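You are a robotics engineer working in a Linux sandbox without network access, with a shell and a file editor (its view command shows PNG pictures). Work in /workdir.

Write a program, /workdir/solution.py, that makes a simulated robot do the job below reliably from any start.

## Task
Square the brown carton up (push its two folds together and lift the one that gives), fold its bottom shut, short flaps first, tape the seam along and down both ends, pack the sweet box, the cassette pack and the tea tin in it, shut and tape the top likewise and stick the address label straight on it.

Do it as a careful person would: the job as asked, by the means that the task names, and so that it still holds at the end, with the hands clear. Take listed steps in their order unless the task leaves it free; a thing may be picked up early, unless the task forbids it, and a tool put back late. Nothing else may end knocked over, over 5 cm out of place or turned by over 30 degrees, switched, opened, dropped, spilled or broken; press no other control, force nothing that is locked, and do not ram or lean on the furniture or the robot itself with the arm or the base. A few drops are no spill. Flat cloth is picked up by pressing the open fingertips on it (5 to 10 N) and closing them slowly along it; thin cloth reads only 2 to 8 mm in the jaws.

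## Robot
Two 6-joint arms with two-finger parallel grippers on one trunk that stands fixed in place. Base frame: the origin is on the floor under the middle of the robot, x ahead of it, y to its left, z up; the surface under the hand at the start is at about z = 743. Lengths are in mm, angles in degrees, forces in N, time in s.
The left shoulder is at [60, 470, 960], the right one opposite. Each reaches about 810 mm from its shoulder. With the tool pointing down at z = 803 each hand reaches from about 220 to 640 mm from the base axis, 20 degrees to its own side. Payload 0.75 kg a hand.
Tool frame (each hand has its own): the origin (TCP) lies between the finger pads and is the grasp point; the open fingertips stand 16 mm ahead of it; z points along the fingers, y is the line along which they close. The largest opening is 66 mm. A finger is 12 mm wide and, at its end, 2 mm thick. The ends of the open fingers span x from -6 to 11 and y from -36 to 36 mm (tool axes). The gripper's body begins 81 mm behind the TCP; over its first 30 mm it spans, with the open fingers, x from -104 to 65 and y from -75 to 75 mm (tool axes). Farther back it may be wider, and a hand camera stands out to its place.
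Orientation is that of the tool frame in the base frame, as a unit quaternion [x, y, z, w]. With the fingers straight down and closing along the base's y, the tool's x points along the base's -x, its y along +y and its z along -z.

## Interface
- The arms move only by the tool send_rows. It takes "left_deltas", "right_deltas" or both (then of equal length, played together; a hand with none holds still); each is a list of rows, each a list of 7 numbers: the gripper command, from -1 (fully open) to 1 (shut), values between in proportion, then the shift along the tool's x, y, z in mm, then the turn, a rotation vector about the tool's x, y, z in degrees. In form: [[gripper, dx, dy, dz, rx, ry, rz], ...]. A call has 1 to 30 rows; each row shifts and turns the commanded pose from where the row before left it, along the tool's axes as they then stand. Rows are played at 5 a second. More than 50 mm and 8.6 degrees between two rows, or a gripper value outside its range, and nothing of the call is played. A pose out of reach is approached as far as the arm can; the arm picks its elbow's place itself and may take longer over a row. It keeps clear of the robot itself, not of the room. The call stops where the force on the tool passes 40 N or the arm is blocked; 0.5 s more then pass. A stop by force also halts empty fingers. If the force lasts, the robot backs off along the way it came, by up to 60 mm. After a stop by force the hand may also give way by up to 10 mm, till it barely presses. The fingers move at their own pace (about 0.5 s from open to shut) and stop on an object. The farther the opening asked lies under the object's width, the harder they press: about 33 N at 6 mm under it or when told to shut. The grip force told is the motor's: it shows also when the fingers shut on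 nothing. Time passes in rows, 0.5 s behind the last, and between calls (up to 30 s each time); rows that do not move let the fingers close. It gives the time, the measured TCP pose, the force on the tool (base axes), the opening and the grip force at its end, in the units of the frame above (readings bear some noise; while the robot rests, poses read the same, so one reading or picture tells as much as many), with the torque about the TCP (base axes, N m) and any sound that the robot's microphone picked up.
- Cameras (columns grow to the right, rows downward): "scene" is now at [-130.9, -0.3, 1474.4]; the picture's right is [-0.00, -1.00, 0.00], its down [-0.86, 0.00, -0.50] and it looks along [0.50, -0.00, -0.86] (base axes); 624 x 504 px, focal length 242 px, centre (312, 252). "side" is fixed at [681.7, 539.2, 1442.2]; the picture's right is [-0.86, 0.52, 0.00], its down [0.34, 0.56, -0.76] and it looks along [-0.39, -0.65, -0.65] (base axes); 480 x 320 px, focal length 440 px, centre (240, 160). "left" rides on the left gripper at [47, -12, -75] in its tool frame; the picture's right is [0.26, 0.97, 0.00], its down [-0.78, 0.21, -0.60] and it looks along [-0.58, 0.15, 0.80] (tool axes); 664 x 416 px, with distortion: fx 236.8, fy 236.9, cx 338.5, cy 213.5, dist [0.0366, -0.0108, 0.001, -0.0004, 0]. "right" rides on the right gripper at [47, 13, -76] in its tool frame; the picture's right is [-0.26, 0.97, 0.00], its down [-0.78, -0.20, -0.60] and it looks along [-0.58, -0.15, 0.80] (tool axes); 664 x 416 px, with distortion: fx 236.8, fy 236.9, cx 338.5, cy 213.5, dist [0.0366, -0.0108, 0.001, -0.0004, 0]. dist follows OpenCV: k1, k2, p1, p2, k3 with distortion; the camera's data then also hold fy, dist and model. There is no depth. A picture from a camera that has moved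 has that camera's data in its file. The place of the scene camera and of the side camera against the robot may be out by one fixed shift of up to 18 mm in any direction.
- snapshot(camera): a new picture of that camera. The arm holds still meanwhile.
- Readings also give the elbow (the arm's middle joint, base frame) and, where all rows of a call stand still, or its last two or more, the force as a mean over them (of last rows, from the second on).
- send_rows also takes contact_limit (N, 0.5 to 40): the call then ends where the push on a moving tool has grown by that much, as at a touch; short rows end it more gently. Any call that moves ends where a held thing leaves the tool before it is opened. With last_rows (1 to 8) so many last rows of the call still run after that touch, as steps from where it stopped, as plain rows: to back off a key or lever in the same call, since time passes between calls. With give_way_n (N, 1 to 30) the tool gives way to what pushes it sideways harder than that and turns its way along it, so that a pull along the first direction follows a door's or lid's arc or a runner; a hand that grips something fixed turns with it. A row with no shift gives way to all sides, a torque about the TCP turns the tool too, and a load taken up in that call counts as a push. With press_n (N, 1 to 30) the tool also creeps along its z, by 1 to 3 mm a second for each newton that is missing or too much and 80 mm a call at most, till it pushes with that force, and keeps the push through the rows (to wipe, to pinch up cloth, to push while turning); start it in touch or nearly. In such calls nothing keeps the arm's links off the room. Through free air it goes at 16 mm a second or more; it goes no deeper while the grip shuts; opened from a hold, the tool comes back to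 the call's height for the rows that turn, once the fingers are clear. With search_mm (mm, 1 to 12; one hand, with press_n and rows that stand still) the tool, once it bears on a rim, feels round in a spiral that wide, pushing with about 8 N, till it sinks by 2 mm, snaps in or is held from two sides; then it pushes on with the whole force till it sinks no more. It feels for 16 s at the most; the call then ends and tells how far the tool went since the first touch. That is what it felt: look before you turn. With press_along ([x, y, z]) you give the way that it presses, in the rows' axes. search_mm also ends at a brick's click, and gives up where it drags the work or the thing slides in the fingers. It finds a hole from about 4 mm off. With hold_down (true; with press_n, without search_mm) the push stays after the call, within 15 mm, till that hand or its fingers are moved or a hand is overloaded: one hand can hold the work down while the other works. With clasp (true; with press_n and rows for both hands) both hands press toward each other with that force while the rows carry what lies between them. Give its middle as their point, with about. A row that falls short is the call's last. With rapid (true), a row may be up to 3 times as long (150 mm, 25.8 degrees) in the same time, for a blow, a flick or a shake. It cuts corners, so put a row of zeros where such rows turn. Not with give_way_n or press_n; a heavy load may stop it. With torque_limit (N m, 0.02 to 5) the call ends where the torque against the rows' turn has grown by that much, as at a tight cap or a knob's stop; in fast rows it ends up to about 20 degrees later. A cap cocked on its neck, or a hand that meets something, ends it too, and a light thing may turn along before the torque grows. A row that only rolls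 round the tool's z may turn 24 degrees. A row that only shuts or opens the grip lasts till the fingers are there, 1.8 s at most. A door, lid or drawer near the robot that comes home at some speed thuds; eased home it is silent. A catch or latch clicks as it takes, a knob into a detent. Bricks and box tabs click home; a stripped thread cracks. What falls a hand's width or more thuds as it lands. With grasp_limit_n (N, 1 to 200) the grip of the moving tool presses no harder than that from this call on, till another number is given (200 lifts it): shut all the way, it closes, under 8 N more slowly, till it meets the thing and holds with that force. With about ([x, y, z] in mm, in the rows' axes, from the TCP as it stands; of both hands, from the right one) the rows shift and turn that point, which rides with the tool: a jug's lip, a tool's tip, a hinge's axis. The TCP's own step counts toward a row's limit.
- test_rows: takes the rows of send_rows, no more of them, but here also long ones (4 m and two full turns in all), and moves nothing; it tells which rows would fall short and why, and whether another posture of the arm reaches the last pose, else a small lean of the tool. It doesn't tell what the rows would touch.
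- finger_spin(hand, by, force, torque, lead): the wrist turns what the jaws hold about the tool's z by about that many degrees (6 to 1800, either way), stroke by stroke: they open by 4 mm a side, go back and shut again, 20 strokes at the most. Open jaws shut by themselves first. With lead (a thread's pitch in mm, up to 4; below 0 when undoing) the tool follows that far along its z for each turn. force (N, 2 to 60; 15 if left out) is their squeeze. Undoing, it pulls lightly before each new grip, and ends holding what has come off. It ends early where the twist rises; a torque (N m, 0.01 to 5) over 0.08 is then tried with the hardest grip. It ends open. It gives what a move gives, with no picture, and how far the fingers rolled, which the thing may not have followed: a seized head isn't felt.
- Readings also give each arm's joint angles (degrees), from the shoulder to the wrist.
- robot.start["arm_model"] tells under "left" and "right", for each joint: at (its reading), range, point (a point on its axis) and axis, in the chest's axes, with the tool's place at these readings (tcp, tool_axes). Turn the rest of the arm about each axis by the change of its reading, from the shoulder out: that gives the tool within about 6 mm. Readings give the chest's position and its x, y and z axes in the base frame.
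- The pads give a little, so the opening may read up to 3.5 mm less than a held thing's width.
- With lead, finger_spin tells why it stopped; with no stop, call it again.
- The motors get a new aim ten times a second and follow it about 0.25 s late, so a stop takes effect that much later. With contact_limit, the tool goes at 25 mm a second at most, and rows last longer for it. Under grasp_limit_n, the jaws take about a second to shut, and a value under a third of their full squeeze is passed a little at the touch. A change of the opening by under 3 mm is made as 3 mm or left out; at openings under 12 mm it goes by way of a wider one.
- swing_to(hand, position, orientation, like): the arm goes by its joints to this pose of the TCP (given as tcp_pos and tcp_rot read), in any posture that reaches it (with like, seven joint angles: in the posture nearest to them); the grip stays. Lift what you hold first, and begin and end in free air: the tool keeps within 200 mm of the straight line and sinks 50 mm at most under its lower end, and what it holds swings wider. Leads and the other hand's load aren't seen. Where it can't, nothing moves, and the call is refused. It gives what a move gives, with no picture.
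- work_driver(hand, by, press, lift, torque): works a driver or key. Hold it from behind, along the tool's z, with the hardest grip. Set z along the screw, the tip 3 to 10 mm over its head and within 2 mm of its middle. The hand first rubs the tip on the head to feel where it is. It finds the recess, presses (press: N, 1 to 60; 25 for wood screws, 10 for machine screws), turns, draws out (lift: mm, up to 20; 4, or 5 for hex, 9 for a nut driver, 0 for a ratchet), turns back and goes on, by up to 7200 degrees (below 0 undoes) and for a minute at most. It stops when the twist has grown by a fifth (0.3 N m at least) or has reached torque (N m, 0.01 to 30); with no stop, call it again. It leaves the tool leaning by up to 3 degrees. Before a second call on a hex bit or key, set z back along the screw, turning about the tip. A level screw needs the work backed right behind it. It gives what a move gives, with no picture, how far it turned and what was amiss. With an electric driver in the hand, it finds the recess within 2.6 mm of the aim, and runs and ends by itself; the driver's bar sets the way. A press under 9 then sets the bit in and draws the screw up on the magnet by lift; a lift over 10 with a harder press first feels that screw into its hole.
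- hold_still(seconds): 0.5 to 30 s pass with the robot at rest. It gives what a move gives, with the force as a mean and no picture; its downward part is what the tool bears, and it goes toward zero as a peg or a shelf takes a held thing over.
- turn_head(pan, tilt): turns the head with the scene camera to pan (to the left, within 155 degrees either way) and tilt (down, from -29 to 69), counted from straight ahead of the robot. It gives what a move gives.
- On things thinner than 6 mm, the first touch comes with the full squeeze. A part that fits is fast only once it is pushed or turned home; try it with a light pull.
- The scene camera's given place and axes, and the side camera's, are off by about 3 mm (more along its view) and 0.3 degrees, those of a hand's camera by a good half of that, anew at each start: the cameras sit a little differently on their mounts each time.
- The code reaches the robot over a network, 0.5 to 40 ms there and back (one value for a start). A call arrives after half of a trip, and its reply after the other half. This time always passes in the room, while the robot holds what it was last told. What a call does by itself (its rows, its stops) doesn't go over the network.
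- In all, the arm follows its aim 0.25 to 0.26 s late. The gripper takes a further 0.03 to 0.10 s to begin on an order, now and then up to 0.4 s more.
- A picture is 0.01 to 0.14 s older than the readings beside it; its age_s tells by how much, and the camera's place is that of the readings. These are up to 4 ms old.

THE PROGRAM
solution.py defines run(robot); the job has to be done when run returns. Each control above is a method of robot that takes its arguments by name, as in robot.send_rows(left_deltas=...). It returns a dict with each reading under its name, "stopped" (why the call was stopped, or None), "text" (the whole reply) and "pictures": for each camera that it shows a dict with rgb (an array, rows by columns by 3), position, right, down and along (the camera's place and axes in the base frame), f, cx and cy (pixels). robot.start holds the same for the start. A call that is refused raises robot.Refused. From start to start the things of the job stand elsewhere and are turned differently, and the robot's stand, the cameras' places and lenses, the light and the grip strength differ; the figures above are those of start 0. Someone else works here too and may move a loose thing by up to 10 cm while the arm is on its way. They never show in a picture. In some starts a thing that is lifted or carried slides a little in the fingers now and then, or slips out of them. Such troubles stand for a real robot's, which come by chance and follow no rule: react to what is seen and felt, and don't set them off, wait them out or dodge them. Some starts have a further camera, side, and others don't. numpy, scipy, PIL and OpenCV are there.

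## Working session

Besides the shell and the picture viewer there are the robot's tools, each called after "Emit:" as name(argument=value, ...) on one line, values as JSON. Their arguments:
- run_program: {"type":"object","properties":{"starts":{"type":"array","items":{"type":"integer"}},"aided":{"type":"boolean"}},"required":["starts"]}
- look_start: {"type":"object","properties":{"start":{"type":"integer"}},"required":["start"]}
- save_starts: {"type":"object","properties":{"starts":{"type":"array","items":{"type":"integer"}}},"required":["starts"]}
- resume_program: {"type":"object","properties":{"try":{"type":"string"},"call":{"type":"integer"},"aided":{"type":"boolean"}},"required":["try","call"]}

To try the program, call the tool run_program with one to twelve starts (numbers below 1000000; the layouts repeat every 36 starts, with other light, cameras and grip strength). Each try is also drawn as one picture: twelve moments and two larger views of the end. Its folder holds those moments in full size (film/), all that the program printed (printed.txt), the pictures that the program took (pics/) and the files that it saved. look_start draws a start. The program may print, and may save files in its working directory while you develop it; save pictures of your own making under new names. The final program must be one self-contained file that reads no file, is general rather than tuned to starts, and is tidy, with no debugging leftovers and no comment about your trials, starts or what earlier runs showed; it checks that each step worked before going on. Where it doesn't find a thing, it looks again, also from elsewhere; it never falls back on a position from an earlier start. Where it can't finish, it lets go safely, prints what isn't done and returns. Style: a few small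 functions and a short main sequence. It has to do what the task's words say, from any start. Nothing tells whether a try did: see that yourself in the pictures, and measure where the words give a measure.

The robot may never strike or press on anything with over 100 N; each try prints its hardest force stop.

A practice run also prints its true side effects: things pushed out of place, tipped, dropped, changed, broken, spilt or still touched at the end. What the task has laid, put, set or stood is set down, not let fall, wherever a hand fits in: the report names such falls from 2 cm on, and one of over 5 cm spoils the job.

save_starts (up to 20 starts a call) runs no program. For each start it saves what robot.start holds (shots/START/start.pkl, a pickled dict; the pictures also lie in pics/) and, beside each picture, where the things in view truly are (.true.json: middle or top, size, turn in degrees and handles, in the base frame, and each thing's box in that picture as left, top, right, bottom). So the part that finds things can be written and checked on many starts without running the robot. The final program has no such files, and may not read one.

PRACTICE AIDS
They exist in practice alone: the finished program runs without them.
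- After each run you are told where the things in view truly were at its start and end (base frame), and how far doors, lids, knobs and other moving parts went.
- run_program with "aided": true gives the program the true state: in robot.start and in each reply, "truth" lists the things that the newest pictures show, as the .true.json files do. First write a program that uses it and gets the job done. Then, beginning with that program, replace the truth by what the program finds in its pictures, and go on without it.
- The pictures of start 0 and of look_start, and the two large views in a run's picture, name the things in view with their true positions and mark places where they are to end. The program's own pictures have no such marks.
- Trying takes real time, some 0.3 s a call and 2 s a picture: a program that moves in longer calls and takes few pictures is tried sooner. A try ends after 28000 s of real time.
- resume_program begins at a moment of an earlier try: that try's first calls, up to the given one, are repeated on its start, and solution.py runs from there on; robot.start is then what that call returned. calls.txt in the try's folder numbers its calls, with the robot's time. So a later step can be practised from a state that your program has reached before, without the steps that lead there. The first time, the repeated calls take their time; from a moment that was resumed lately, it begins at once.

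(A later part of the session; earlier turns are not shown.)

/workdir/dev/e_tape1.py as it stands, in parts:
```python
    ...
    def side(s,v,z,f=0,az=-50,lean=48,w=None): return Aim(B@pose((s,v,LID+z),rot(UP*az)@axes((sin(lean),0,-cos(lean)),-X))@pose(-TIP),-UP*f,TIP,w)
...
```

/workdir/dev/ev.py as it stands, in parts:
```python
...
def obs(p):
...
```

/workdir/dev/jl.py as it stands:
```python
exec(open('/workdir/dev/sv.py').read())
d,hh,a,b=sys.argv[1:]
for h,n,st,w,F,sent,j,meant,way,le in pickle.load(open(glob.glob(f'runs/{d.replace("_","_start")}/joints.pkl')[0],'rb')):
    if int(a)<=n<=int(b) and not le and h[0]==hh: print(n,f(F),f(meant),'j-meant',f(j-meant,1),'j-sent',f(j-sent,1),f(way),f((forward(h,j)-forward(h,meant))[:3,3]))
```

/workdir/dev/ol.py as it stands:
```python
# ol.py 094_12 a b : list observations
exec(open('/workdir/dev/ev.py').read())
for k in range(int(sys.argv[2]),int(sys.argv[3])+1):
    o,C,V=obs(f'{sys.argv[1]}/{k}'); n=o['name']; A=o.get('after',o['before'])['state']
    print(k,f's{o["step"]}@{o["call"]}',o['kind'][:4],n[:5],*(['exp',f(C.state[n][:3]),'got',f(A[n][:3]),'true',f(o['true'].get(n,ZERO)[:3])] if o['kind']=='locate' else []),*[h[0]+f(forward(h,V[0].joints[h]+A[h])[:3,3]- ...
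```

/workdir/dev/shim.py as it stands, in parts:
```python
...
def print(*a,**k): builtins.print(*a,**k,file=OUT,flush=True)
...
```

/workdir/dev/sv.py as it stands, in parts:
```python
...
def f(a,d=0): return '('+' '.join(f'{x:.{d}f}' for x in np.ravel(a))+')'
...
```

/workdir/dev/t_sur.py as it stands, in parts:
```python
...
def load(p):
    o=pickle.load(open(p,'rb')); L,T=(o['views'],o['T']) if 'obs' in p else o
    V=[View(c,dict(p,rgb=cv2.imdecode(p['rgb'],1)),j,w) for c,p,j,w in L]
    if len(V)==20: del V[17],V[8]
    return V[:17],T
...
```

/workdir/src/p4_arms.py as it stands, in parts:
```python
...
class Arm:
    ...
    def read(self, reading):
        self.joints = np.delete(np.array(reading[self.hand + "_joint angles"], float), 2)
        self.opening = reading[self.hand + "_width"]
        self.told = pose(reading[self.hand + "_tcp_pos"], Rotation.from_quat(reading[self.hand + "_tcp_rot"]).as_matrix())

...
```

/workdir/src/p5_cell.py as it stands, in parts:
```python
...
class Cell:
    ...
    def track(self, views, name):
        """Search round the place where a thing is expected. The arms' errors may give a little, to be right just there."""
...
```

Emit:
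run_program(starts=[101,102])

```text
start 101: the program ran to its end; ended at 1081 s after 519 calls; force stops 0; side effects: none; picture: runs/110_start101/film.png
truly, at the start (base frame, mm): brown carton middle [367.0, -205.0, 735.0], turned -73.0 degrees; sweet box middle [563.0, -137.0, 751.0], turned 71.0 degrees; brown carton inside top [322.0, -219.0, 812.0], turned -73.0 degrees; cassette pack middle [342.0, 30.0, 768.0], turned -46.0 degrees; tea tin middle [425.0, 212.0, 768.0], turned -13.0 degrees; address label middle [559.0, 97.0, 808.0], turned -116.0 degrees; brown carton left bottom flap middle [274.0, -197.0, 742.0], turned to 0.0 degrees (shut 90.0, open 0.0); brown carton left wall middle [357.0, -171.0, 742.0], turned to 2.0 degrees (shut 90.0, open 0.0); brown carton front bottom flap middle [280.0, -232.0, 735.0], turned to 0.0 degrees (shut 90.0, open 0.0); label feeder middle [594.0, 80.0, 771.0], turned -116.0 degrees; brown carton left top flap middle [441.0, -146.0, 742.0], turned to 0.0 degrees (shut 90.0, open 0.0); brown carton front top flap middle [455.0, -178.0, 735.0], turned to 0.0 degrees (shut 90.0, open 0.0); brown carton back bottom flap middle [324.0, -375.0, 744.0], turned to 0.0 degrees (shut 90.0, open 0.0); brown carton back wall middle [412.0, -348.0, 744.0], turned to 178.0 degrees (shut 90.0, open 0.0); brown carton back top flap middle [499.0, -321.0, 744.0], turned to 0.0 degrees (shut 90.0, open 0.0)
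truly, at the end (base frame, mm): brown carton middle [461.0, -68.0, 788.0], turned -44.0 degrees; sweet box middle [403.0, -90.0, 759.0], turned 144.0 degrees; brown carton inside top [408.0, -124.0, 741.0], turned -44.0 degrees; cassette pack middle [365.0, -125.0, 775.0], turned -38.0 degrees; tea tin middle [446.0, -184.0, 776.0], turned -58.0 degrees; address label middle [437.0, -98.0, 843.0], turned -134.0 degrees; red tape gun middle [391.0, -610.0, 762.0], turned 2.0 degrees; brown carton back top flap middle [380.0, -151.0, 841.0], turned to 90.2 degrees (shut 90.0, open 0.0); brown carton back wall middle [353.0, -178.0, 788.0], turned to 89.3 degrees (shut 90.0, open 0.0); brown carton right top flap middle [461.0, -174.0, 838.0], turned to 89.9 degrees (shut 90.0, open 0.0); brown carton right wall middle [488.0, -201.0, 788.0], turned to 90.7 degrees (shut 90.0, open 0.0)
truly, parts that move: brown carton left bottom flap turns from 90 (shut) to 0 (open) degrees: 0 at the start, 0 to 150.5 on the way, 89.7 at the end; brown carton left wall turns from 90 (shut) to 0 (open) degrees: 2 at the start, 2 to 135 on the way, 90.7 at the end; brown carton front bottom flap turns from 90 (shut) to 0 (open) degrees: 0 at the start, 0 to 90.9 on the way, 90 at the end; brown carton left top flap turns from 90 (shut) to 0 (open) degrees: 0 at the start, 0 to 92.2 on the way, 89.9 at the end; brown carton front top flap turns from 90 (shut) to 0 (open) degrees: 0 at the start, -94.8 to 90.3 on the way, 90.3 at the end; brown carton back bottom flap turns from 90 (shut) to 0 (open) degrees: 0 at the start, 0 to 90.9 on the way, 90 at the end; brown carton back wall turns from 90 (shut) to 0 (open) degrees: 178 at the start, 45 to 178 on the way, 89.3 at the end; brown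 carton back top flap turns from 90 (shut) to 0 (open) degrees: 0 at the start, -102.4 to 90.3 on the way, 90.2 at the end

start 102: the program ran to its end; ended at 1109 s after 525 calls; force stops 0; side effects: none; picture: runs/110_start102/film.png
truly, at the start (base frame, mm): brown carton middle [450.0, -129.0, 733.0], turned -90.0 degrees; sweet box middle [336.0, 71.0, 749.0], turned 90.0 degrees; brown carton inside top [403.0, -128.0, 809.0], turned -90.0 degrees; cassette pack middle [433.0, 174.0, 766.0], turned 106.0 degrees; tea tin middle [453.0, 56.0, 766.0], turned -87.0 degrees; address label middle [567.0, 163.0, 806.0], turned -99.0 degrees; brown carton left bottom flap middle [363.0, -93.0, 739.0], turned to 0.0 degrees (shut 90.0, open 0.0); brown carton front bottom flap middle [359.0, -128.0, 733.0], turned to 0.0 degrees (shut 90.0, open 0.0); brown carton left wall middle [450.0, -93.0, 739.0], turned to 2.0 degrees (shut 90.0, open 0.0); brown carton back bottom flap middle [358.0, -278.0, 742.0], turned to 0.0 degrees (shut 90.0, open 0.0); brown carton back wall middle [449.0, -278.0, 742.0], turned to 178.0 degrees (shut 90.0, open 0.0); brown carton left top flap middle [538.0, -94.0, 739.0], turned to 0.0 degrees (shut 90.0, open 0.0); brown carton front top flap middle [542.0, -129.0, 733.0], turned to 0.0 degrees (shut 90.0, open 0.0); brown carton back top flap middle [541.0, -279.0, 742.0], turned to 0.0 degrees (shut 90.0, open 0.0); label feeder middle [605.0, 157.0, 768.0], turned -99.0 degrees
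truly, at the end (base frame, mm): brown carton middle [465.0, -50.0, 786.0], turned -41.0 degrees; sweet box middle [411.0, -71.0, 756.0], turned -34.0 degrees; brown carton inside top [414.0, -108.0, 739.0], turned -41.0 degrees; cassette pack middle [376.0, -113.0, 772.0], turned -32.0 degrees; tea tin middle [457.0, -168.0, 773.0], turned 144.0 degrees; address label middle [441.0, -81.0, 841.0], turned -131.0 degrees; red tape gun middle [499.0, -462.0, 760.0], turned 17.0 degrees; brown carton back top flap middle [388.0, -137.0, 839.0], turned to 90.2 degrees (shut 90.0, open 0.0); brown carton back wall middle [363.0, -165.0, 786.0], turned to 89.5 degrees (shut 90.0, open 0.0); brown carton right top flap middle [470.0, -156.0, 835.0], turned to 90.0 degrees (shut 90.0, open 0.0)
truly, parts that move: brown carton left bottom flap turns from 90 (shut) to 0 (open) degrees: 0 at the start, 0 to 150.5 on the way, 89.7 at the end; brown carton front bottom flap turns from 90 (shut) to 0 (open) degrees: 0 at the start, -1.4 to 90.7 on the way, 90 at the end; brown carton left wall turns from 90 (shut) to 0 (open) degrees: 2 at the start, 2 to 135 on the way, 90.5 at the end; brown carton back bottom flap turns from 90 (shut) to 0 (open) degrees: 0 at the start, -1.4 to 90.8 on the way, 90 at the end; brown carton back wall turns from 90 (shut) to 0 (open) degrees: 178 at the start, 45 to 178 on the way, 89.5 at the end; brown carton left top flap turns from 90 (shut) to 0 (open) degrees: 0 at the start, 0 to 92.4 on the way, 90 at the end; brown carton front top flap turns from 90 (shut) to 0 (open) degrees: 0 at the start, -92.7 to 90.3 on the way, 90.3 at the end; brown carton back top flap turns from 90 (shut) to 0 (open) degrees: 0 at the start, -102.2 to 90.3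 on the way, 90.2 at the end
```

```bash
cd /workdir; cat runs/110_*/printed.txt; cat dev/obm.py | head -20; OMP_NUM_THREADS=1 timeout 100 python3 dev/obm.py 3 1 109_40/14 109_40/15 109_40/16; timeout 100 python3 dev/ol.py 109_40 13 16; sed -n 136,156p runs/109_start40/calls.txt | cut -c1-200;  timeout 100 python3 dev/jl.py 109_40 l 137 153; timeout 100 python3 dev/jl.py 109_40 r 137 153
```

```text
# obm.py cols scale run/obs:cams ... : pictures of observations from several runs
exec(open('/workdir/dev/sv.py').read())
ims=[]
for a in sys.argv[3:]:
    r,a=a.split('/'); n,*c=a.split(':'); d=glob.glob(f'/workdir/runs/{r.replace("_","_start")}')[0]; o=pickle.load(open(f'{d}/obs{int(n):03d}.pkl','rb'))
    for cam,p,j,w in o['views']:
        if not c or cam[0] in c[0]:
            im=cv2.imdecode(p['rgb'],1)
            if cam=='scene': im=cv2.resize(im[110:318,150:482],None,fx=2,fy=2,interpolation=cv2.INTER_CUBIC)
            im=cv2.resize(im,None,fx=float(sys.argv[2]),fy=float(sys.argv[2]),interpolation=cv2.INTER_AREA); cv2.putText(im,r+'/'+n+cam,(2,12),0,.45,(0,255,255)); ims.append(im)
sheet(ims,int(sys.argv[1]))
13 s8@123 loca carto exp (343 -135 -90) got (342 -136 -89) true (339 -134 -89) l(340 -2 75) r(347 -387 83)
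14 s8@137 loca carto exp (342 -136 -89) got (334 -167 -87) true (332 -162 -88) l(344 92 112) r(342 -142 214)
15 s9@146 loca carto exp (334 -167 -87) got (334 -167 -88) true (333 -162 -88) l(348 -14 83) r(365 -312 81)
16 s9@153 loca carto exp (330 -130 -90) got (330 -130 -90) true (304 -130 -90) l(332 21 101) r(333 -283 107)
136 289.9 s snapshot
137 289.9 s snapshot
138 293.2 s send_rows
139 294.4 s swing_to
140 298.1 s send_rows
141 299.4 s send_rows
142 306.1 s send_rows
143 309.2 s send_rows
144 309.2 s snapshot
145 309.2 s snapshot
146 309.2 s snapshot
147 312.1 s send_rows
148 318.6 s send_rows
149 320.8 s send_rows
150 322.1 s send_rows
151 322.1 s snapshot
152 322.1 s snapshot
153 322.1 s snapshot
154 327.0 s send_rows
155 328.2 s swing_to
156 331.9 s send_rows
138 (0) (45 45 106 -51 -57 17) j-meant (-4.4 -19.3 7.6 98.5 73.5 -34.1) j-sent (-0.1 0.1 0.4 0.3 0.6 0.1) (1 1 -1 -1 -1 1) (41 136 -16)
140 (0) (45 45 106 -51 -57 17) j-meant (0.1 0.0 -0.2 -0.1 0.6 0.1) j-sent (-0.0 0.3 0.4 0.1 0.9 -0.3) (1 1 -1 -1 -1 1) (1 -1 -1)
141 (0) (45 45 106 -51 -57 17) j-meant (0.1 0.1 -0.2 -0.4 0.3 0.3) j-sent (-0.0 0.4 0.4 -0.2 0.6 -0.1) (1 1 -1 -1 -1 1) (-0 -1 -1)
147 (11) (47 47 101 -51 -54 19) j-meant (0.5 -0.2 -0.3 -0.0 0.4 0.2) j-sent (-0.7 0.4 0.8 -0.4 0.4 -0.1) (1 1 -1 1 1 1) (-2 -4 3)
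148 (11) (44 46 109 -51 -70 104) j-meant (0.8 -8.1 -1.1 -4.5 6.0 -4.7) j-sent (-0.1 2.7 -0.2 -0.5 0.5 -0.4) (-1 1 -1 1 -1 -1) (1 -15 55)
149 (11) (44 46 109 -51 -70 104) j-meant (0.5 -0.7 -0.2 0.3 -0.2 -0.3) j-sent (-0.4 -0.1 0.8 0.0 0.2 -0.2) (-1 1 -1 1 -1 -1) (-2 -4 8)
150 (0) (42 44 113 -52 -72 103) j-meant (-0.0 0.1 0.3 0.2 0.3 0.1) j-sent (0.2 2.2 -0.0 0.3 0.8 0.1) (-1 -1 1 -1 -1 -1) (-0 1 -4)
142 (0) (-6 40 123 74 86 -150) j-meant (5.5 -36.1 -8.5 -5.9 10.9 54.8) j-sent (0.5 2.0 -0.4 -0.6 -0.5 0.5) (0 1 1 -1 -1 -1) (-9 20 223)
143 (0) (-6 40 123 74 86 -150) j-meant (0.0 0.1 -0.0 0.3 -0.0 -0.3) j-sent (0.2 0.2 -0.5 0.3 0.1 0.0) (0 1 1 -1 -1 -1) (1 0 -0)
147 (11) (-3 39 124 77 85 -151) j-meant (0.6 0.5 0.4 0.6 -0.1 -0.7) j-sent (-0.7 2.2 -0.1 0.0 -0.1 -0.4) (1 -1 1 1 -1 -1) (-3 4 -3)
148 (11) (2 38 136 93 91 -72) j-meant (-0.9 -10.4 -0.9 -4.7 1.4 -1.1) j-sent (0.0 2.3 -0.4 -0.2 0.1 -0.4) (1 1 -1 1 1 -1) (3 -4 52)
149 (11) (2 38 136 93 91 -72) j-meant (0.9 -0.2 -0.3 -0.1 0.5 0.6) j-sent (-0.3 -0.2 -0.0 -0.3 0.0 0.8) (1 1 -1 1 1 -1) (-2 4 3)
150 (0) (-2 38 136 88 91 -72) j-meant (0.1 0.1 -0.3 0.1 -0.0 0.2) j-sent (0.4 0.1 -0.1 0.1 -0.4 0.4) (-1 1 -1 -1 1 -1) (1 1 -0)
```

View /workdir/v/a.png

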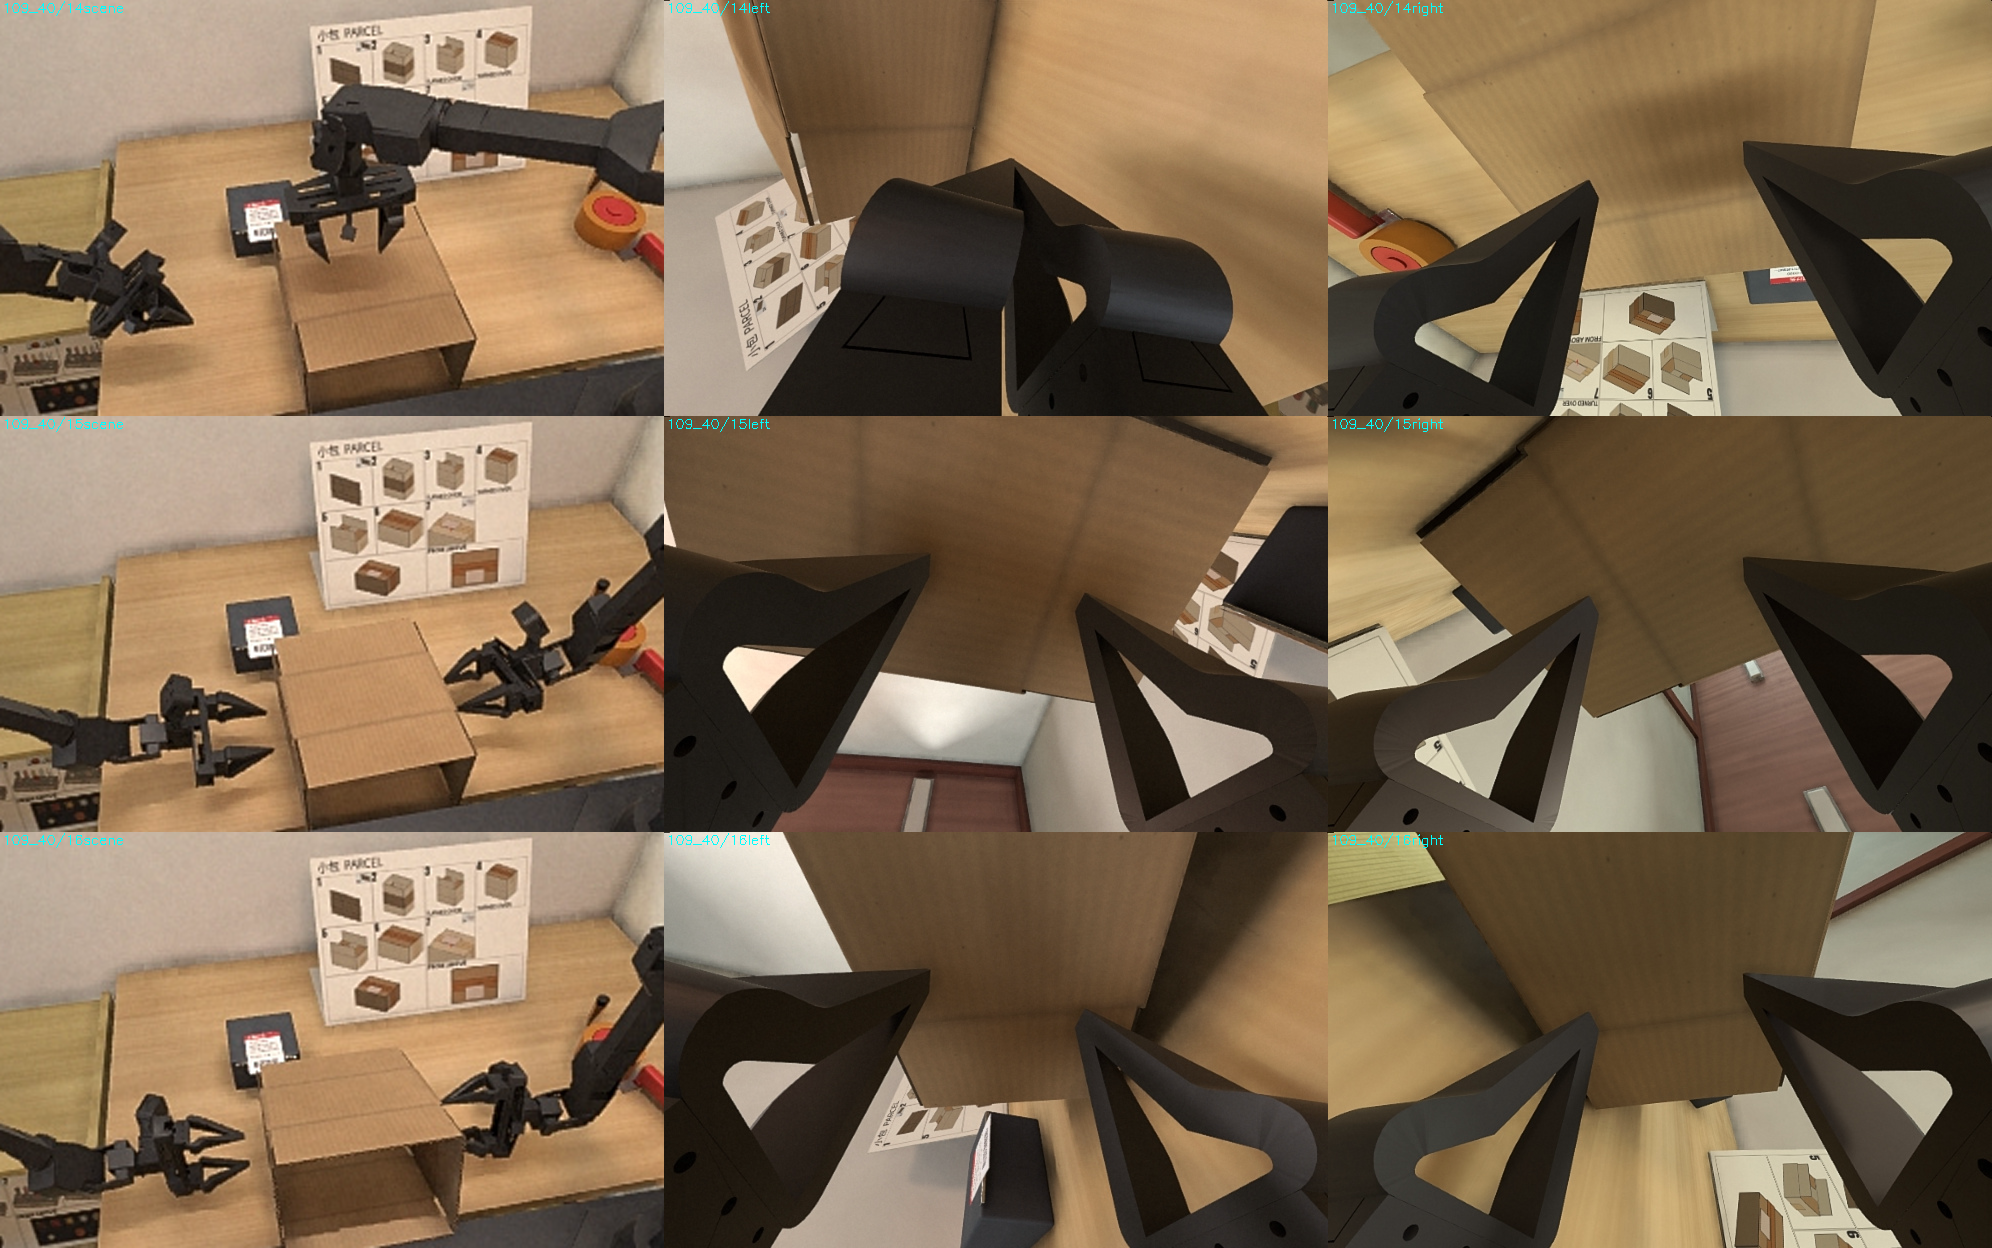

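```bash
cd /workdir && ./mk TRUTH=0 MAXF=6 DOG=1000 CK=runs/109_start40/ck9.pkl FILM=9 EVERY=3 STOP=10
```

```text
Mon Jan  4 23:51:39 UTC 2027
resume at call 137
```

Emit:
resume_program(try="109_start40", call=137, aided=true)

```text
start 40: the program ran to its end; ended at 329 s after 39 calls; force stops 0; side effects: pc tea is still touched; pc sweet is still touched; pc tapes is still touched; picture: runs/111_start40/film.png
truly, at the start (base frame, mm): brown carton middle [428.0, -281.0, 752.0], turned -89.0 degrees; sweet box middle [436.0, -117.0, 768.0], turned -12.0 degrees; brown carton inside top [381.0, -281.0, 828.0], turned -89.0 degrees; cassette pack middle [489.0, 169.0, 785.0], turned 93.0 degrees; tea tin middle [345.0, 106.0, 785.0], turned -19.0 degrees; address label middle [548.0, -34.0, 825.0], turned -89.0 degrees; label feeder middle [586.0, -34.0, 787.0], turned -89.0 degrees; brown carton left bottom flap middle [340.0, -247.0, 758.0], turned to 0.0 degrees (shut 90.0, open 0.0); brown carton front bottom flap middle [337.0, -282.0, 752.0], turned to 0.0 degrees (shut 90.0, open 0.0); brown carton left wall middle [428.0, -246.0, 758.0], turned to 2.0 degrees (shut 90.0, open 0.0); brown carton left top flap middle [515.0, -244.0, 758.0], turned to 0.0 degrees (shut 90.0, open 0.0); brown carton back bottom flap middle [339.0, -432.0, 761.0], turned to 0.0 degrees (shut 90.0, open 0.0); brown carton front top flap middle [519.0, -280.0, 752.0], turned to 0.0 degrees (shut 90.0, open 0.0); brown carton back wall middle [430.0, -431.0, 761.0], turned to 178.0 degrees (shut 90.0, open 0.0); brown carton right bottom flap middle [343.0, -467.0, 754.0], turned to -0.0 degrees (shut 90.0, open 0.0); brown carton right wall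 middle [431.0, -466.0, 754.0], turned to 2.0 degrees (shut 90.0, open 0.0)
truly, at the end (base frame, mm): brown carton middle [246.0, -126.0, 879.0], turned -89.0 degrees; brown carton inside top [323.0, -124.0, 926.0], turned -89.0 degrees; cassette pack middle [52.0, -81.0, 868.0], turned -30.0 degrees; address label middle [548.0, -34.0, 825.0], turned -89.0 degrees; brown carton right wall middle [325.0, -239.0, 879.0], turned to 87.6 degrees (shut 90.0, open 0.0); brown carton left wall middle [322.0, -16.0, 879.0], turned to 87.6 degrees (shut 90.0, open 0.0); brown carton left top flap middle [322.0, -16.0, 791.0], turned to 0.1 degrees (shut 90.0, open 0.0); brown carton right top flap middle [325.0, -239.0, 791.0], turned to 0.0 degrees (shut 90.0, open 0.0); brown carton right bottom flap middle [325.0, -239.0, 966.0], turned to 0.0 degrees (shut 90.0, open 0.0); brown carton left bottom flap middle [322.0, -16.0, 966.0], turned to 0.0 degrees (shut 90.0, open 0.0); brown carton back wall middle [400.0, -129.0, 879.0], turned to 92.4 degrees (shut 90.0, open 0.0); brown carton front top flap middle [246.0, -126.0, 787.0], turned to 0.3 degrees (shut 90.0, open 0.0); brown carton back bottom flap middle [400.0, -129.0, 970.0], turned to 0.0 degrees (shut 90.0, open 0.0); brown carton front bottom flap middle [246.0, -126.0, 970.0], turned to 0.0 degrees (shut 90.0, open 0.0); label feeder middle [586.0, -34.0, 787.0], turned -89.0 degrees; red tape gun middle [448.0, -672.0, 779.0], turned 11.0 degrees
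truly, parts that move: brown carton left bottom flap turns from 90 (shut) to 0 (open) degrees: 0 at the start, 0 to 0 on the way, 0 at the end; brown carton front bottom flap turns from 90 (shut) to 0 (open) degrees: 0 at the start, 0 to 0 on the way, 0 at the end; brown carton left wall turns from 90 (shut) to 0 (open) degrees: 2 at the start, 2 to 135 on the way, 87.6 at the end; brown carton left top flap turns from 90 (shut) to 0 (open) degrees: 0 at the start, 0 to 0.1 on the way, 0.1 at the end; brown carton back bottom flap turns from 90 (shut) to 0 (open) degrees: 0 at the start, 0 to 0 on the way, 0 at the end; brown carton front top flap turns from 90 (shut) to 0 (open) degrees: 0 at the start, 0 to 0.3 on the way, 0.3 at the end; brown carton back wall turns from 90 (shut) to 0 (open) degrees: 178 at the start, 45 to 178 on the way, 92.4 at the end; brown carton right bottom flap turns from 90 (shut) to 0 (open) degrees: -0 at the start, -0 to -0 on the way, 0 at the end
```

```bash
cd /workdir && cat runs/111_start40/out.txt | cut -c1-200; ls runs/111_start40/pics; python3 - <<'E'
import cv2,glob,numpy as np
P=sorted(glob.glob('runs/111_start40/pics/*side.png'))[2:12]
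I=[cv2.imread(p) for p in P]; I+= [I[0]*0]*(10-len(I))
cv2.imwrite('v/a.png',np.vstack([np.hstack(I[:5]),np.hstack(I[5:])]))
E
```

```text
9:roll@138 (92) (0 0 0 0) (333 -162 -88 0) m touch 0 12 (-2 4 2)(1 0 -1) (2 0 -4)(-1 0 -3) 91.5
(90) (0 0 0 0) (332 -162 -87 0) m touch 3 14 (-3 10 2)(-2 -3 -1) (2 -8 -3)(-2 3 -3) 90.2
(88) (0 0 0 0) (331 -158 -87 0) m carry 0 16 (4 1 -4)(-3 -2 -3) (3 -4 -4)(-3 4 -4) 88.1
(87) (0 0 0 0) (332 -156 -87 0) m carry 3 18 (2 3 -4)(-3 -2 -3) (1 -5 -3)(-4 5 -2) 87.1
   truth misfit (29)
(87) (0 0 0 0) (333 -156 -87 0) m carry 6 20 (-3 10 1)(-3 -3 1) (-4 -6 2)(-3 5 0) 86.9
   truth misfit (62)
(87) (0 0 0 0) (335 -156 -86 0) m carry 9 22 (-3 9 1)(-1 -3 0) (1 -6 2)(-2 5 0) 86.8
   truth misfit (93)
(87) (0 0 0 0) (331 -147 -86 0) m carry 12 24 (2 3 1)(-4 -2 -3) (0 -5 2)(-3 5 0) 86.8
   truth misfit (118)
(87) (0 0 0 0) (326 -133 -87 0) m carry 15 26 (4 -1 -5)(-5 -3 -5) (2 -2 -4)(-2 4 -2) 86.8
   truth misfit (131)
(88) (0 0 0 0) (324 -124 -88 0) m carry 18 28 (-2 6 0)(-4 -2 -2) (-3 -4 4)(-1 4 0) 87.7
   truth misfit (118)
(88) (0 0 0 0) (311 -124 -88 0) m carry 21 30 (-4 10 6)(-4 -3 4) (-2 -5 8)(0 4 1) 87.6
   truth misfit (132)
(88) (0 0 0 0) (325 -124 -88 0) m leave 0 32 (2 -3 -4)(-1 2 -4) (0 0 2)(3 1 -1) 87.6
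cpu 3 t 328.6
168_right.json
168_right.png
169_side.json
169_side.png
177_scene.json
177_scene.png
178_left.json
178_left.png
179_right.json
179_right.png
181_side.json
181_side.png
183_side.json
183_side.png
185_side.json
185_side.png
187_side.json
187_side.png
189_side.json
189_side.png
191_side.json
191_side.png
193_side.json
193_side.png
195_side.json
195_side.png
197_side.json
197_side.png
199_side.json
199_side.png
202_side.json
202_side.png
203_scene.json
203_scene.png
204_left.json
204_left.png
205_right.json
205_right.png
206_scene.json
206_scene.png
207_side.json
207_side.png
209_scene.json
209_scene.png
4-- carton: front/back 220x106, left/right 150x98, flaps 75 long; flat 370x257; bottom flaps toward robot; left fold fixed, RIGHT fold rises.
6-- leaflet: label on top, lengthwise, centred on one long flap overlapping the tape
7-- dev/mont.py out cols scale files[:crop][@r] makes montages. mujoco lib is installed, no matplotlib.
8-- dev/kin.py (fk/ik ok), dev/bot1.py (experiment Bot; ./mk dev/e_xxx.py builds solution.py; prints go to runs/*/out.txt, log.pkl has pics+truth), dev/vis.py (edge score + CEM fit)
9-- runs are fast (240 s sim + 56 pics < 1 min). Each start in a reply costs ~1.3k tokens -> print to file only.
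10:- true vs read hand pose: TCP off <=8 mm, rot 2-5 deg (roughly like joint offsets, mostly forearm roll/wrist). friction lag deg per joint: q1 .1,q2 1.0,q3 .45,q4 .2,q5 .25,q6 .2 (+const .1-.9 on q2)
11-- truth in each send_rows reply is CURRENT (things seen in last pics). after a force stop: commanded pose := measured.
12-- friction feed-forward in bot1.py (q+LAG*dir+bias) tracks ~1 mm. Hand camera (+x side) and D405 block (-x side) are collision bodies. stiffness ~1.5-2 N/mm.
13-- lifting right fold with ~5 N push only tilts the flat carton as a whole (hinges stiff); pressing on right fold seesaws it down.
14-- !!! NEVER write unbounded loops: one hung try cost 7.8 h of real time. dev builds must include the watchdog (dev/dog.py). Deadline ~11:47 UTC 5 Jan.
15-- arm error = 6 constant joint offsets per start (fits to ~1 mm; e.g. q1 -1.3, q4 3.5) -> self-calibrate at run time by hand-camera edge fit. Held things slide 5-20 mm / few deg now and then in some starts (16: about once per 40 s).
16-- carton: wall 3.5 thick, hinges on inner faces (inner 220x150, outer 227x157x109.5), flap pivots at mid-plane v=+-53 (long) +-49 (short). truth 'brown carton' centre = front wall centre.
--
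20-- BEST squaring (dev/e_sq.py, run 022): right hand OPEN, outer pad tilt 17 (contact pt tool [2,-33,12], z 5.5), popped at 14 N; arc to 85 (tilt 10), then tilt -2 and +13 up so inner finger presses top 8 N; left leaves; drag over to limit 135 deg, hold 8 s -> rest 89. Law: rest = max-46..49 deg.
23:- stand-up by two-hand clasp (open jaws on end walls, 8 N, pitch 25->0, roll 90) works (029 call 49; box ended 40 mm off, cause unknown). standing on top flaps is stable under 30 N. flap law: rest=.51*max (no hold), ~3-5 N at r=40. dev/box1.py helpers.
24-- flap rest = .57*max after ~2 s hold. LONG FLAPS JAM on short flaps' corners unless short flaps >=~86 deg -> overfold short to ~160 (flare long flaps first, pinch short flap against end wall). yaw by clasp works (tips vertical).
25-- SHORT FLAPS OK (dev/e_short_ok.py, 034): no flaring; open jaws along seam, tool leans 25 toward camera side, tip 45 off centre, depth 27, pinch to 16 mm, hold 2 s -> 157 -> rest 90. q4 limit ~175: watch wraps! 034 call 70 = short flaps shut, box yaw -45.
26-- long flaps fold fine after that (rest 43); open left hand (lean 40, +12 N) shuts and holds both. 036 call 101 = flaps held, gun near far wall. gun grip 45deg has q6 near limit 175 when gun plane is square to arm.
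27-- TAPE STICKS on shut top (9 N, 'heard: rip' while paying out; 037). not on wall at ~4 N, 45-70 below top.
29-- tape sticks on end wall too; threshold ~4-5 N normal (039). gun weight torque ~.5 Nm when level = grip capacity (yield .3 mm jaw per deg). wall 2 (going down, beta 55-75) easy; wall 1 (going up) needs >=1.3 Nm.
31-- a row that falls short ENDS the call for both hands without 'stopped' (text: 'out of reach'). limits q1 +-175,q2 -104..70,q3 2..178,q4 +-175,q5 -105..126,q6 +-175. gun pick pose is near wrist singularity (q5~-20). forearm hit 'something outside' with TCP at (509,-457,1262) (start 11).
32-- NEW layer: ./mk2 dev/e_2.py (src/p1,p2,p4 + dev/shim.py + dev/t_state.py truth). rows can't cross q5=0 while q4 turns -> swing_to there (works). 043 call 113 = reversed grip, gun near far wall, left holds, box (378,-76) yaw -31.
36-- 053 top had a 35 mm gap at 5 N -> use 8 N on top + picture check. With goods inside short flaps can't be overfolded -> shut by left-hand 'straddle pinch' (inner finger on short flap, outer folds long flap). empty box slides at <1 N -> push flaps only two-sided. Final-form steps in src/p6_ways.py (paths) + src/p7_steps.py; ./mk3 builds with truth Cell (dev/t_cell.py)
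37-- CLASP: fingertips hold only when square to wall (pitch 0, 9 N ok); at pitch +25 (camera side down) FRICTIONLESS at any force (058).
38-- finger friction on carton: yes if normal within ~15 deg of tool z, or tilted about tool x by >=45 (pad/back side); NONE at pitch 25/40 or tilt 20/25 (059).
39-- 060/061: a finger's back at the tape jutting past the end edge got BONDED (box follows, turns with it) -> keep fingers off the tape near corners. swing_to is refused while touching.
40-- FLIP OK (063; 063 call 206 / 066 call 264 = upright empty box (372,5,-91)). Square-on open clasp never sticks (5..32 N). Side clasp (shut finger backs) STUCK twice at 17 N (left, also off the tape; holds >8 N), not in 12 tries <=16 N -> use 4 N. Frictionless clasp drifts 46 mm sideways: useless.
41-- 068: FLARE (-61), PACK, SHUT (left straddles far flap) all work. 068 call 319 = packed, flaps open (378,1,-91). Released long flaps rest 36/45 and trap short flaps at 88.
--
```

View /workdir/v/a.png

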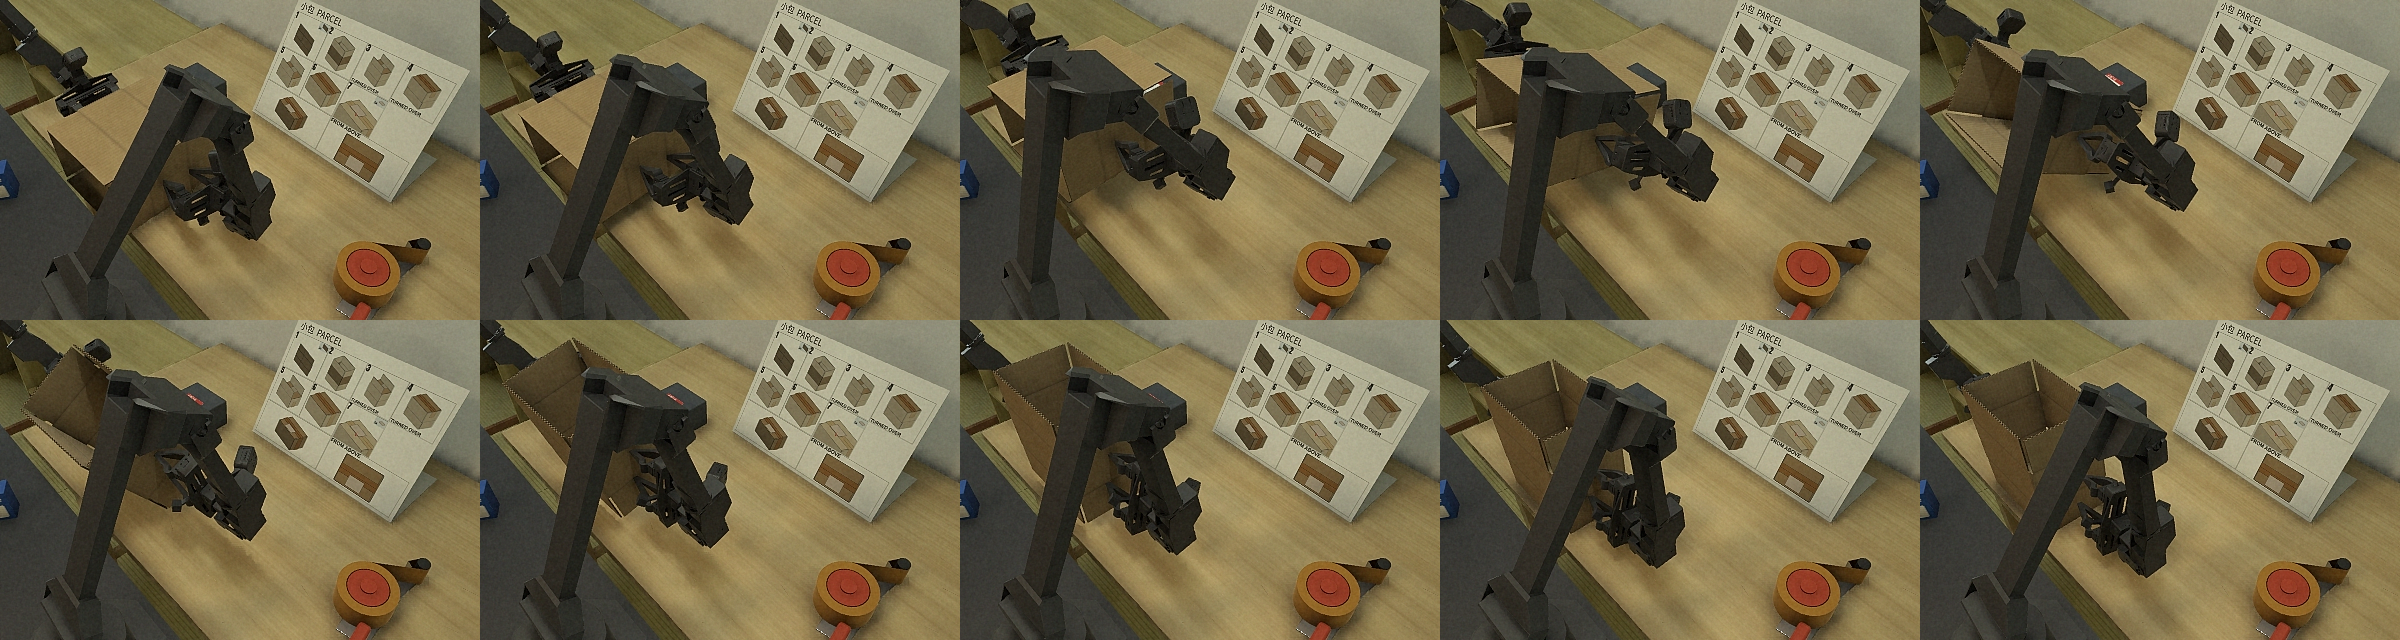

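```bash
cd /workdir
cat > /tmp/t.py <<'E'
exec(open('/workdir/dev/ev.py').read())
for d in sorted(glob.glob('/workdir/runs/10[89]_*')):
    last={}
    for p in sorted(glob.glob(d+'/obs*.pkl'))[1:]:
        st=pickle.load(open(p,'rb'))['step']
        if st in (9,13): last[st]=p
    out=[]
    for st,p in last.items():
        o,C,V=obs(p); a=C.track(V,'carton'); o,C,V=obs(p)
        if st==9: C.lying=True
        else: C.flipped=False; C.taped=True
        b=C.track(V,'carton'); out.append(f((a,b),2))
    print(d[-11:],*out)
E
OMP_NUM_THREADS=1 timeout 500 python3 /tmp/t.py
```

```text
108_start20
108_start21
108_start25
108_start26 (0.48 0.28) (0.53 0.43)
108_start28 (0.46 0.33) (0.61 0.51)
108_start30 (0.58 0.34) (0.63 0.58)
108_start32 (0.52 0.33) (0.60 0.49)
108_start34 (0.48 0.31) (0.55 0.45)
108_start35
108_start40
108_start48 (0.50 0.34) (0.59 0.48)
/108_start9 (0.54 0.37)
109_start14 (0.53 0.28) (0.62 0.56)
109_start20 (0.50 0.30) (0.52 0.46)
109_start21 (0.44 0.21)
109_start22 (0.50 0.35) (0.61 0.50)
109_start23 (0.58 0.33) (0.58 0.52)
109_start25 (0.44 0.28) (0.48 0.43)
109_start27 (0.65 0.33) (0.62 0.55)
109_start29 (0.56 0.37) (0.60 0.51)
109_start33 (0.49 0.29) (0.55 0.47)
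109_start35 (0.54 0.40) (0.57 0.55)
109_start40 (0.33 0.44)
/109_start9 (0.51 0.40) (0.58 0.56)
```

```bash
cd /workdir && grep -o "sought.*" runs/*/out.txt | sed 's/runs.//; s/.out.txt//' | cut -c1-130; ls -d runs/09[0-9]* runs/10[0-9]* | wc -l; grep -l "24:park\|25:park" runs/*/out.txt | wc -l; sed -n 236,290p runs/109_start21/calls.txt | awk '{printf "%s:%s:%s ", $1,$2,substr($4,1,4)}'
```

```text
090_start0:sought carto (361 -168 -16 0) False [383.0, -93.0, 798.0] -14.0 90
090_start11:sought sweet (433 232 42 0) False [435.0, 231.0, 761.0] -138.0 0
090_start11:sought carto (482 -96 -7 0) False [401.0, -8.0, 798.0] -10.0 90
090_start8:sought casse (445 252 9 0) False [446.0, 251.0, 766.0] -172.0 0
092_start24:sought carto (616 -110 -100 0) False   
092_start24:sought carto (766 -446 -108 0) False   
093_start0:sought carto (266 -145 -90 0) False [334.0, -147.0, 744.0] -90.0 0
093_start0:sought carto (267 -145 -89 0) False [334.0, -147.0, 744.0] -90.0 0
093_start0:sought carto (267 -138 -89 0) False [334.0, -147.0, 744.0] -90.0 0
093_start12:sought tea t (453 213 0 0) True [181.0, 38.0, 72.0] -154.0 89
093_start15:sought tape  (314 -705 -1 0) False [309.0, -705.0, 761.0] -1.0 0
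094_start2:sought sweet (369 72 0 0) False [370.0, 73.0, 766.0] -180.0 0
094_start2:sought tape  (411 -547 22 0) False [415.0, -543.0, 777.0] 22.0 0
094_start2:sought carto (507 -487 -13 0) False [219.0, 132.0, 868.0] -65.0 84
094_start21:sought carto (361 -114 -105 0) False [360.0, -112.0, 733.0] -105.0 0
094_start31:sought tea t (-52 -1 60 81) False [-50.0, 0.0, 868.0] -106.0 0
094_start4:sought casse (487 169 93 0) False [488.0, 170.0, 781.0] 93.0 0
094_start4:sought sweet (406 -25 167 0) False [407.0, -24.0, 764.0] -13.0 0
094_start6:sought tape  (502 -584 354 0) False [508.0, -582.0, 762.0] -6.0 0
094_start6:sought carto (266 138 -79 0) False [198.0, 123.0, 854.0] -80.0 87
094_start6:sought tape  (497 -634 7 0) False   
107_start13:sought tea t (506 89 152 0) True [506.0, 90.0, 770.0] -29.0 89
107_start13:sought sweet (364 -7 13 0) False [366.0, -5.0, 762.0] 13.0 0
107_start13:sought tea t (505 89 152 0) True [506.0, 90.0, 770.0] -29.0 89
107_start13:sought tea t (506 89 152 0) True [506.0, 90.0, 770.0] -29.0 89
107_start13:sought tea t (505 89 152 0) True [506.0, 90.0, 770.0] -29.0 89
107_start14:sought sweet (190 -6 3 0) False [297.0, -1.0, 749.0] -174.0 0
107_start22:sought tape  (406 -615 18 0) False [398.0, -623.0, 779.0] 17.0 0
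108_start30:sought sweet (418 118 91 0) False [420.0, 119.0, 753.0] 91.0 0
108_start9:sought tape  (288 -727 -6 0) False [218.0, -634.0, 774.0] 67.0 175
108_start9:sought tape  (288 -727 -6 0) False [206.0, -633.0, 774.0] 65.0 176
108_start9:sought tape  (288 -727 -6 0) False [206.0, -633.0, 774.0] 65.0 176
109_start20:sought sweet (-43 9 0 87) False [-41.0, 8.0, 851.0] 0.0 0
109_start21:sought tape  (590 -619 28 0) False [592.0, -619.0, 760.0] 28.0 0
109_start21:sought tape  (577 -620 40 0) False [596.0, -638.0, 777.0] 46.0 90
109_start21:sought tape  (533 -723 109 0) False [596.0, -638.0, 777.0] 46.0 90
109_start40:sought carto (446 -658 -42 0) False   
74
29
236:449.2:send 237:450.7:send 238:450.7:snap 239:450.7:snap 240:450.7:snap 241:458.4:send 242:460.0:send 243:462.1:send 244:462.1:snap 245:462.1:snap 246:464.9:send 247:467.6:send 248:470.1:send 249:470.1:snap 250:470.8:send 251:472.3:send 252:478.9:send 253:479.6:swin 254:479.6:snap 255:479.6:snap 256:488.1:send 257:489.8:send 258:491.1:send 259:491.1:snap 260:491.2:snap 261:493.9:send 262:496.7:send 263:499.0:send 264:499.9:send 265:506.5:send 266:511.6:send 267:511.6:snap 268:511.6:snap 269:512.1:snap 270:512.1:snap 271:513.1:send 272:515.0:send 273:521.5:send 274:525.4:send 275:528.2:send 276:534.7:send 277:541.2:send 278:544.3:send 279:550.9:send 280:557.5:send 281:564.2:send 282:564.2:snap 283:564.9:send 284:566.5:send 285:573.0:send 286:573.7:swin 287:573.7:snap 288:573.7:snap 289:582.3:send 290:584.4:send 
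```

```bash
cd /workdir && n=$(grep -o "o[0-9]* sought" runs/108_start9/out.txt | head -1 | tr -dc 0-9); OMP_NUM_THREADS=1 timeout 100 python3 dev/obm.py 3 0.9 109_21/36 109_21/37:r 108_9/$n 108_9/$((n+1)):r
```

```text
(no output)
```

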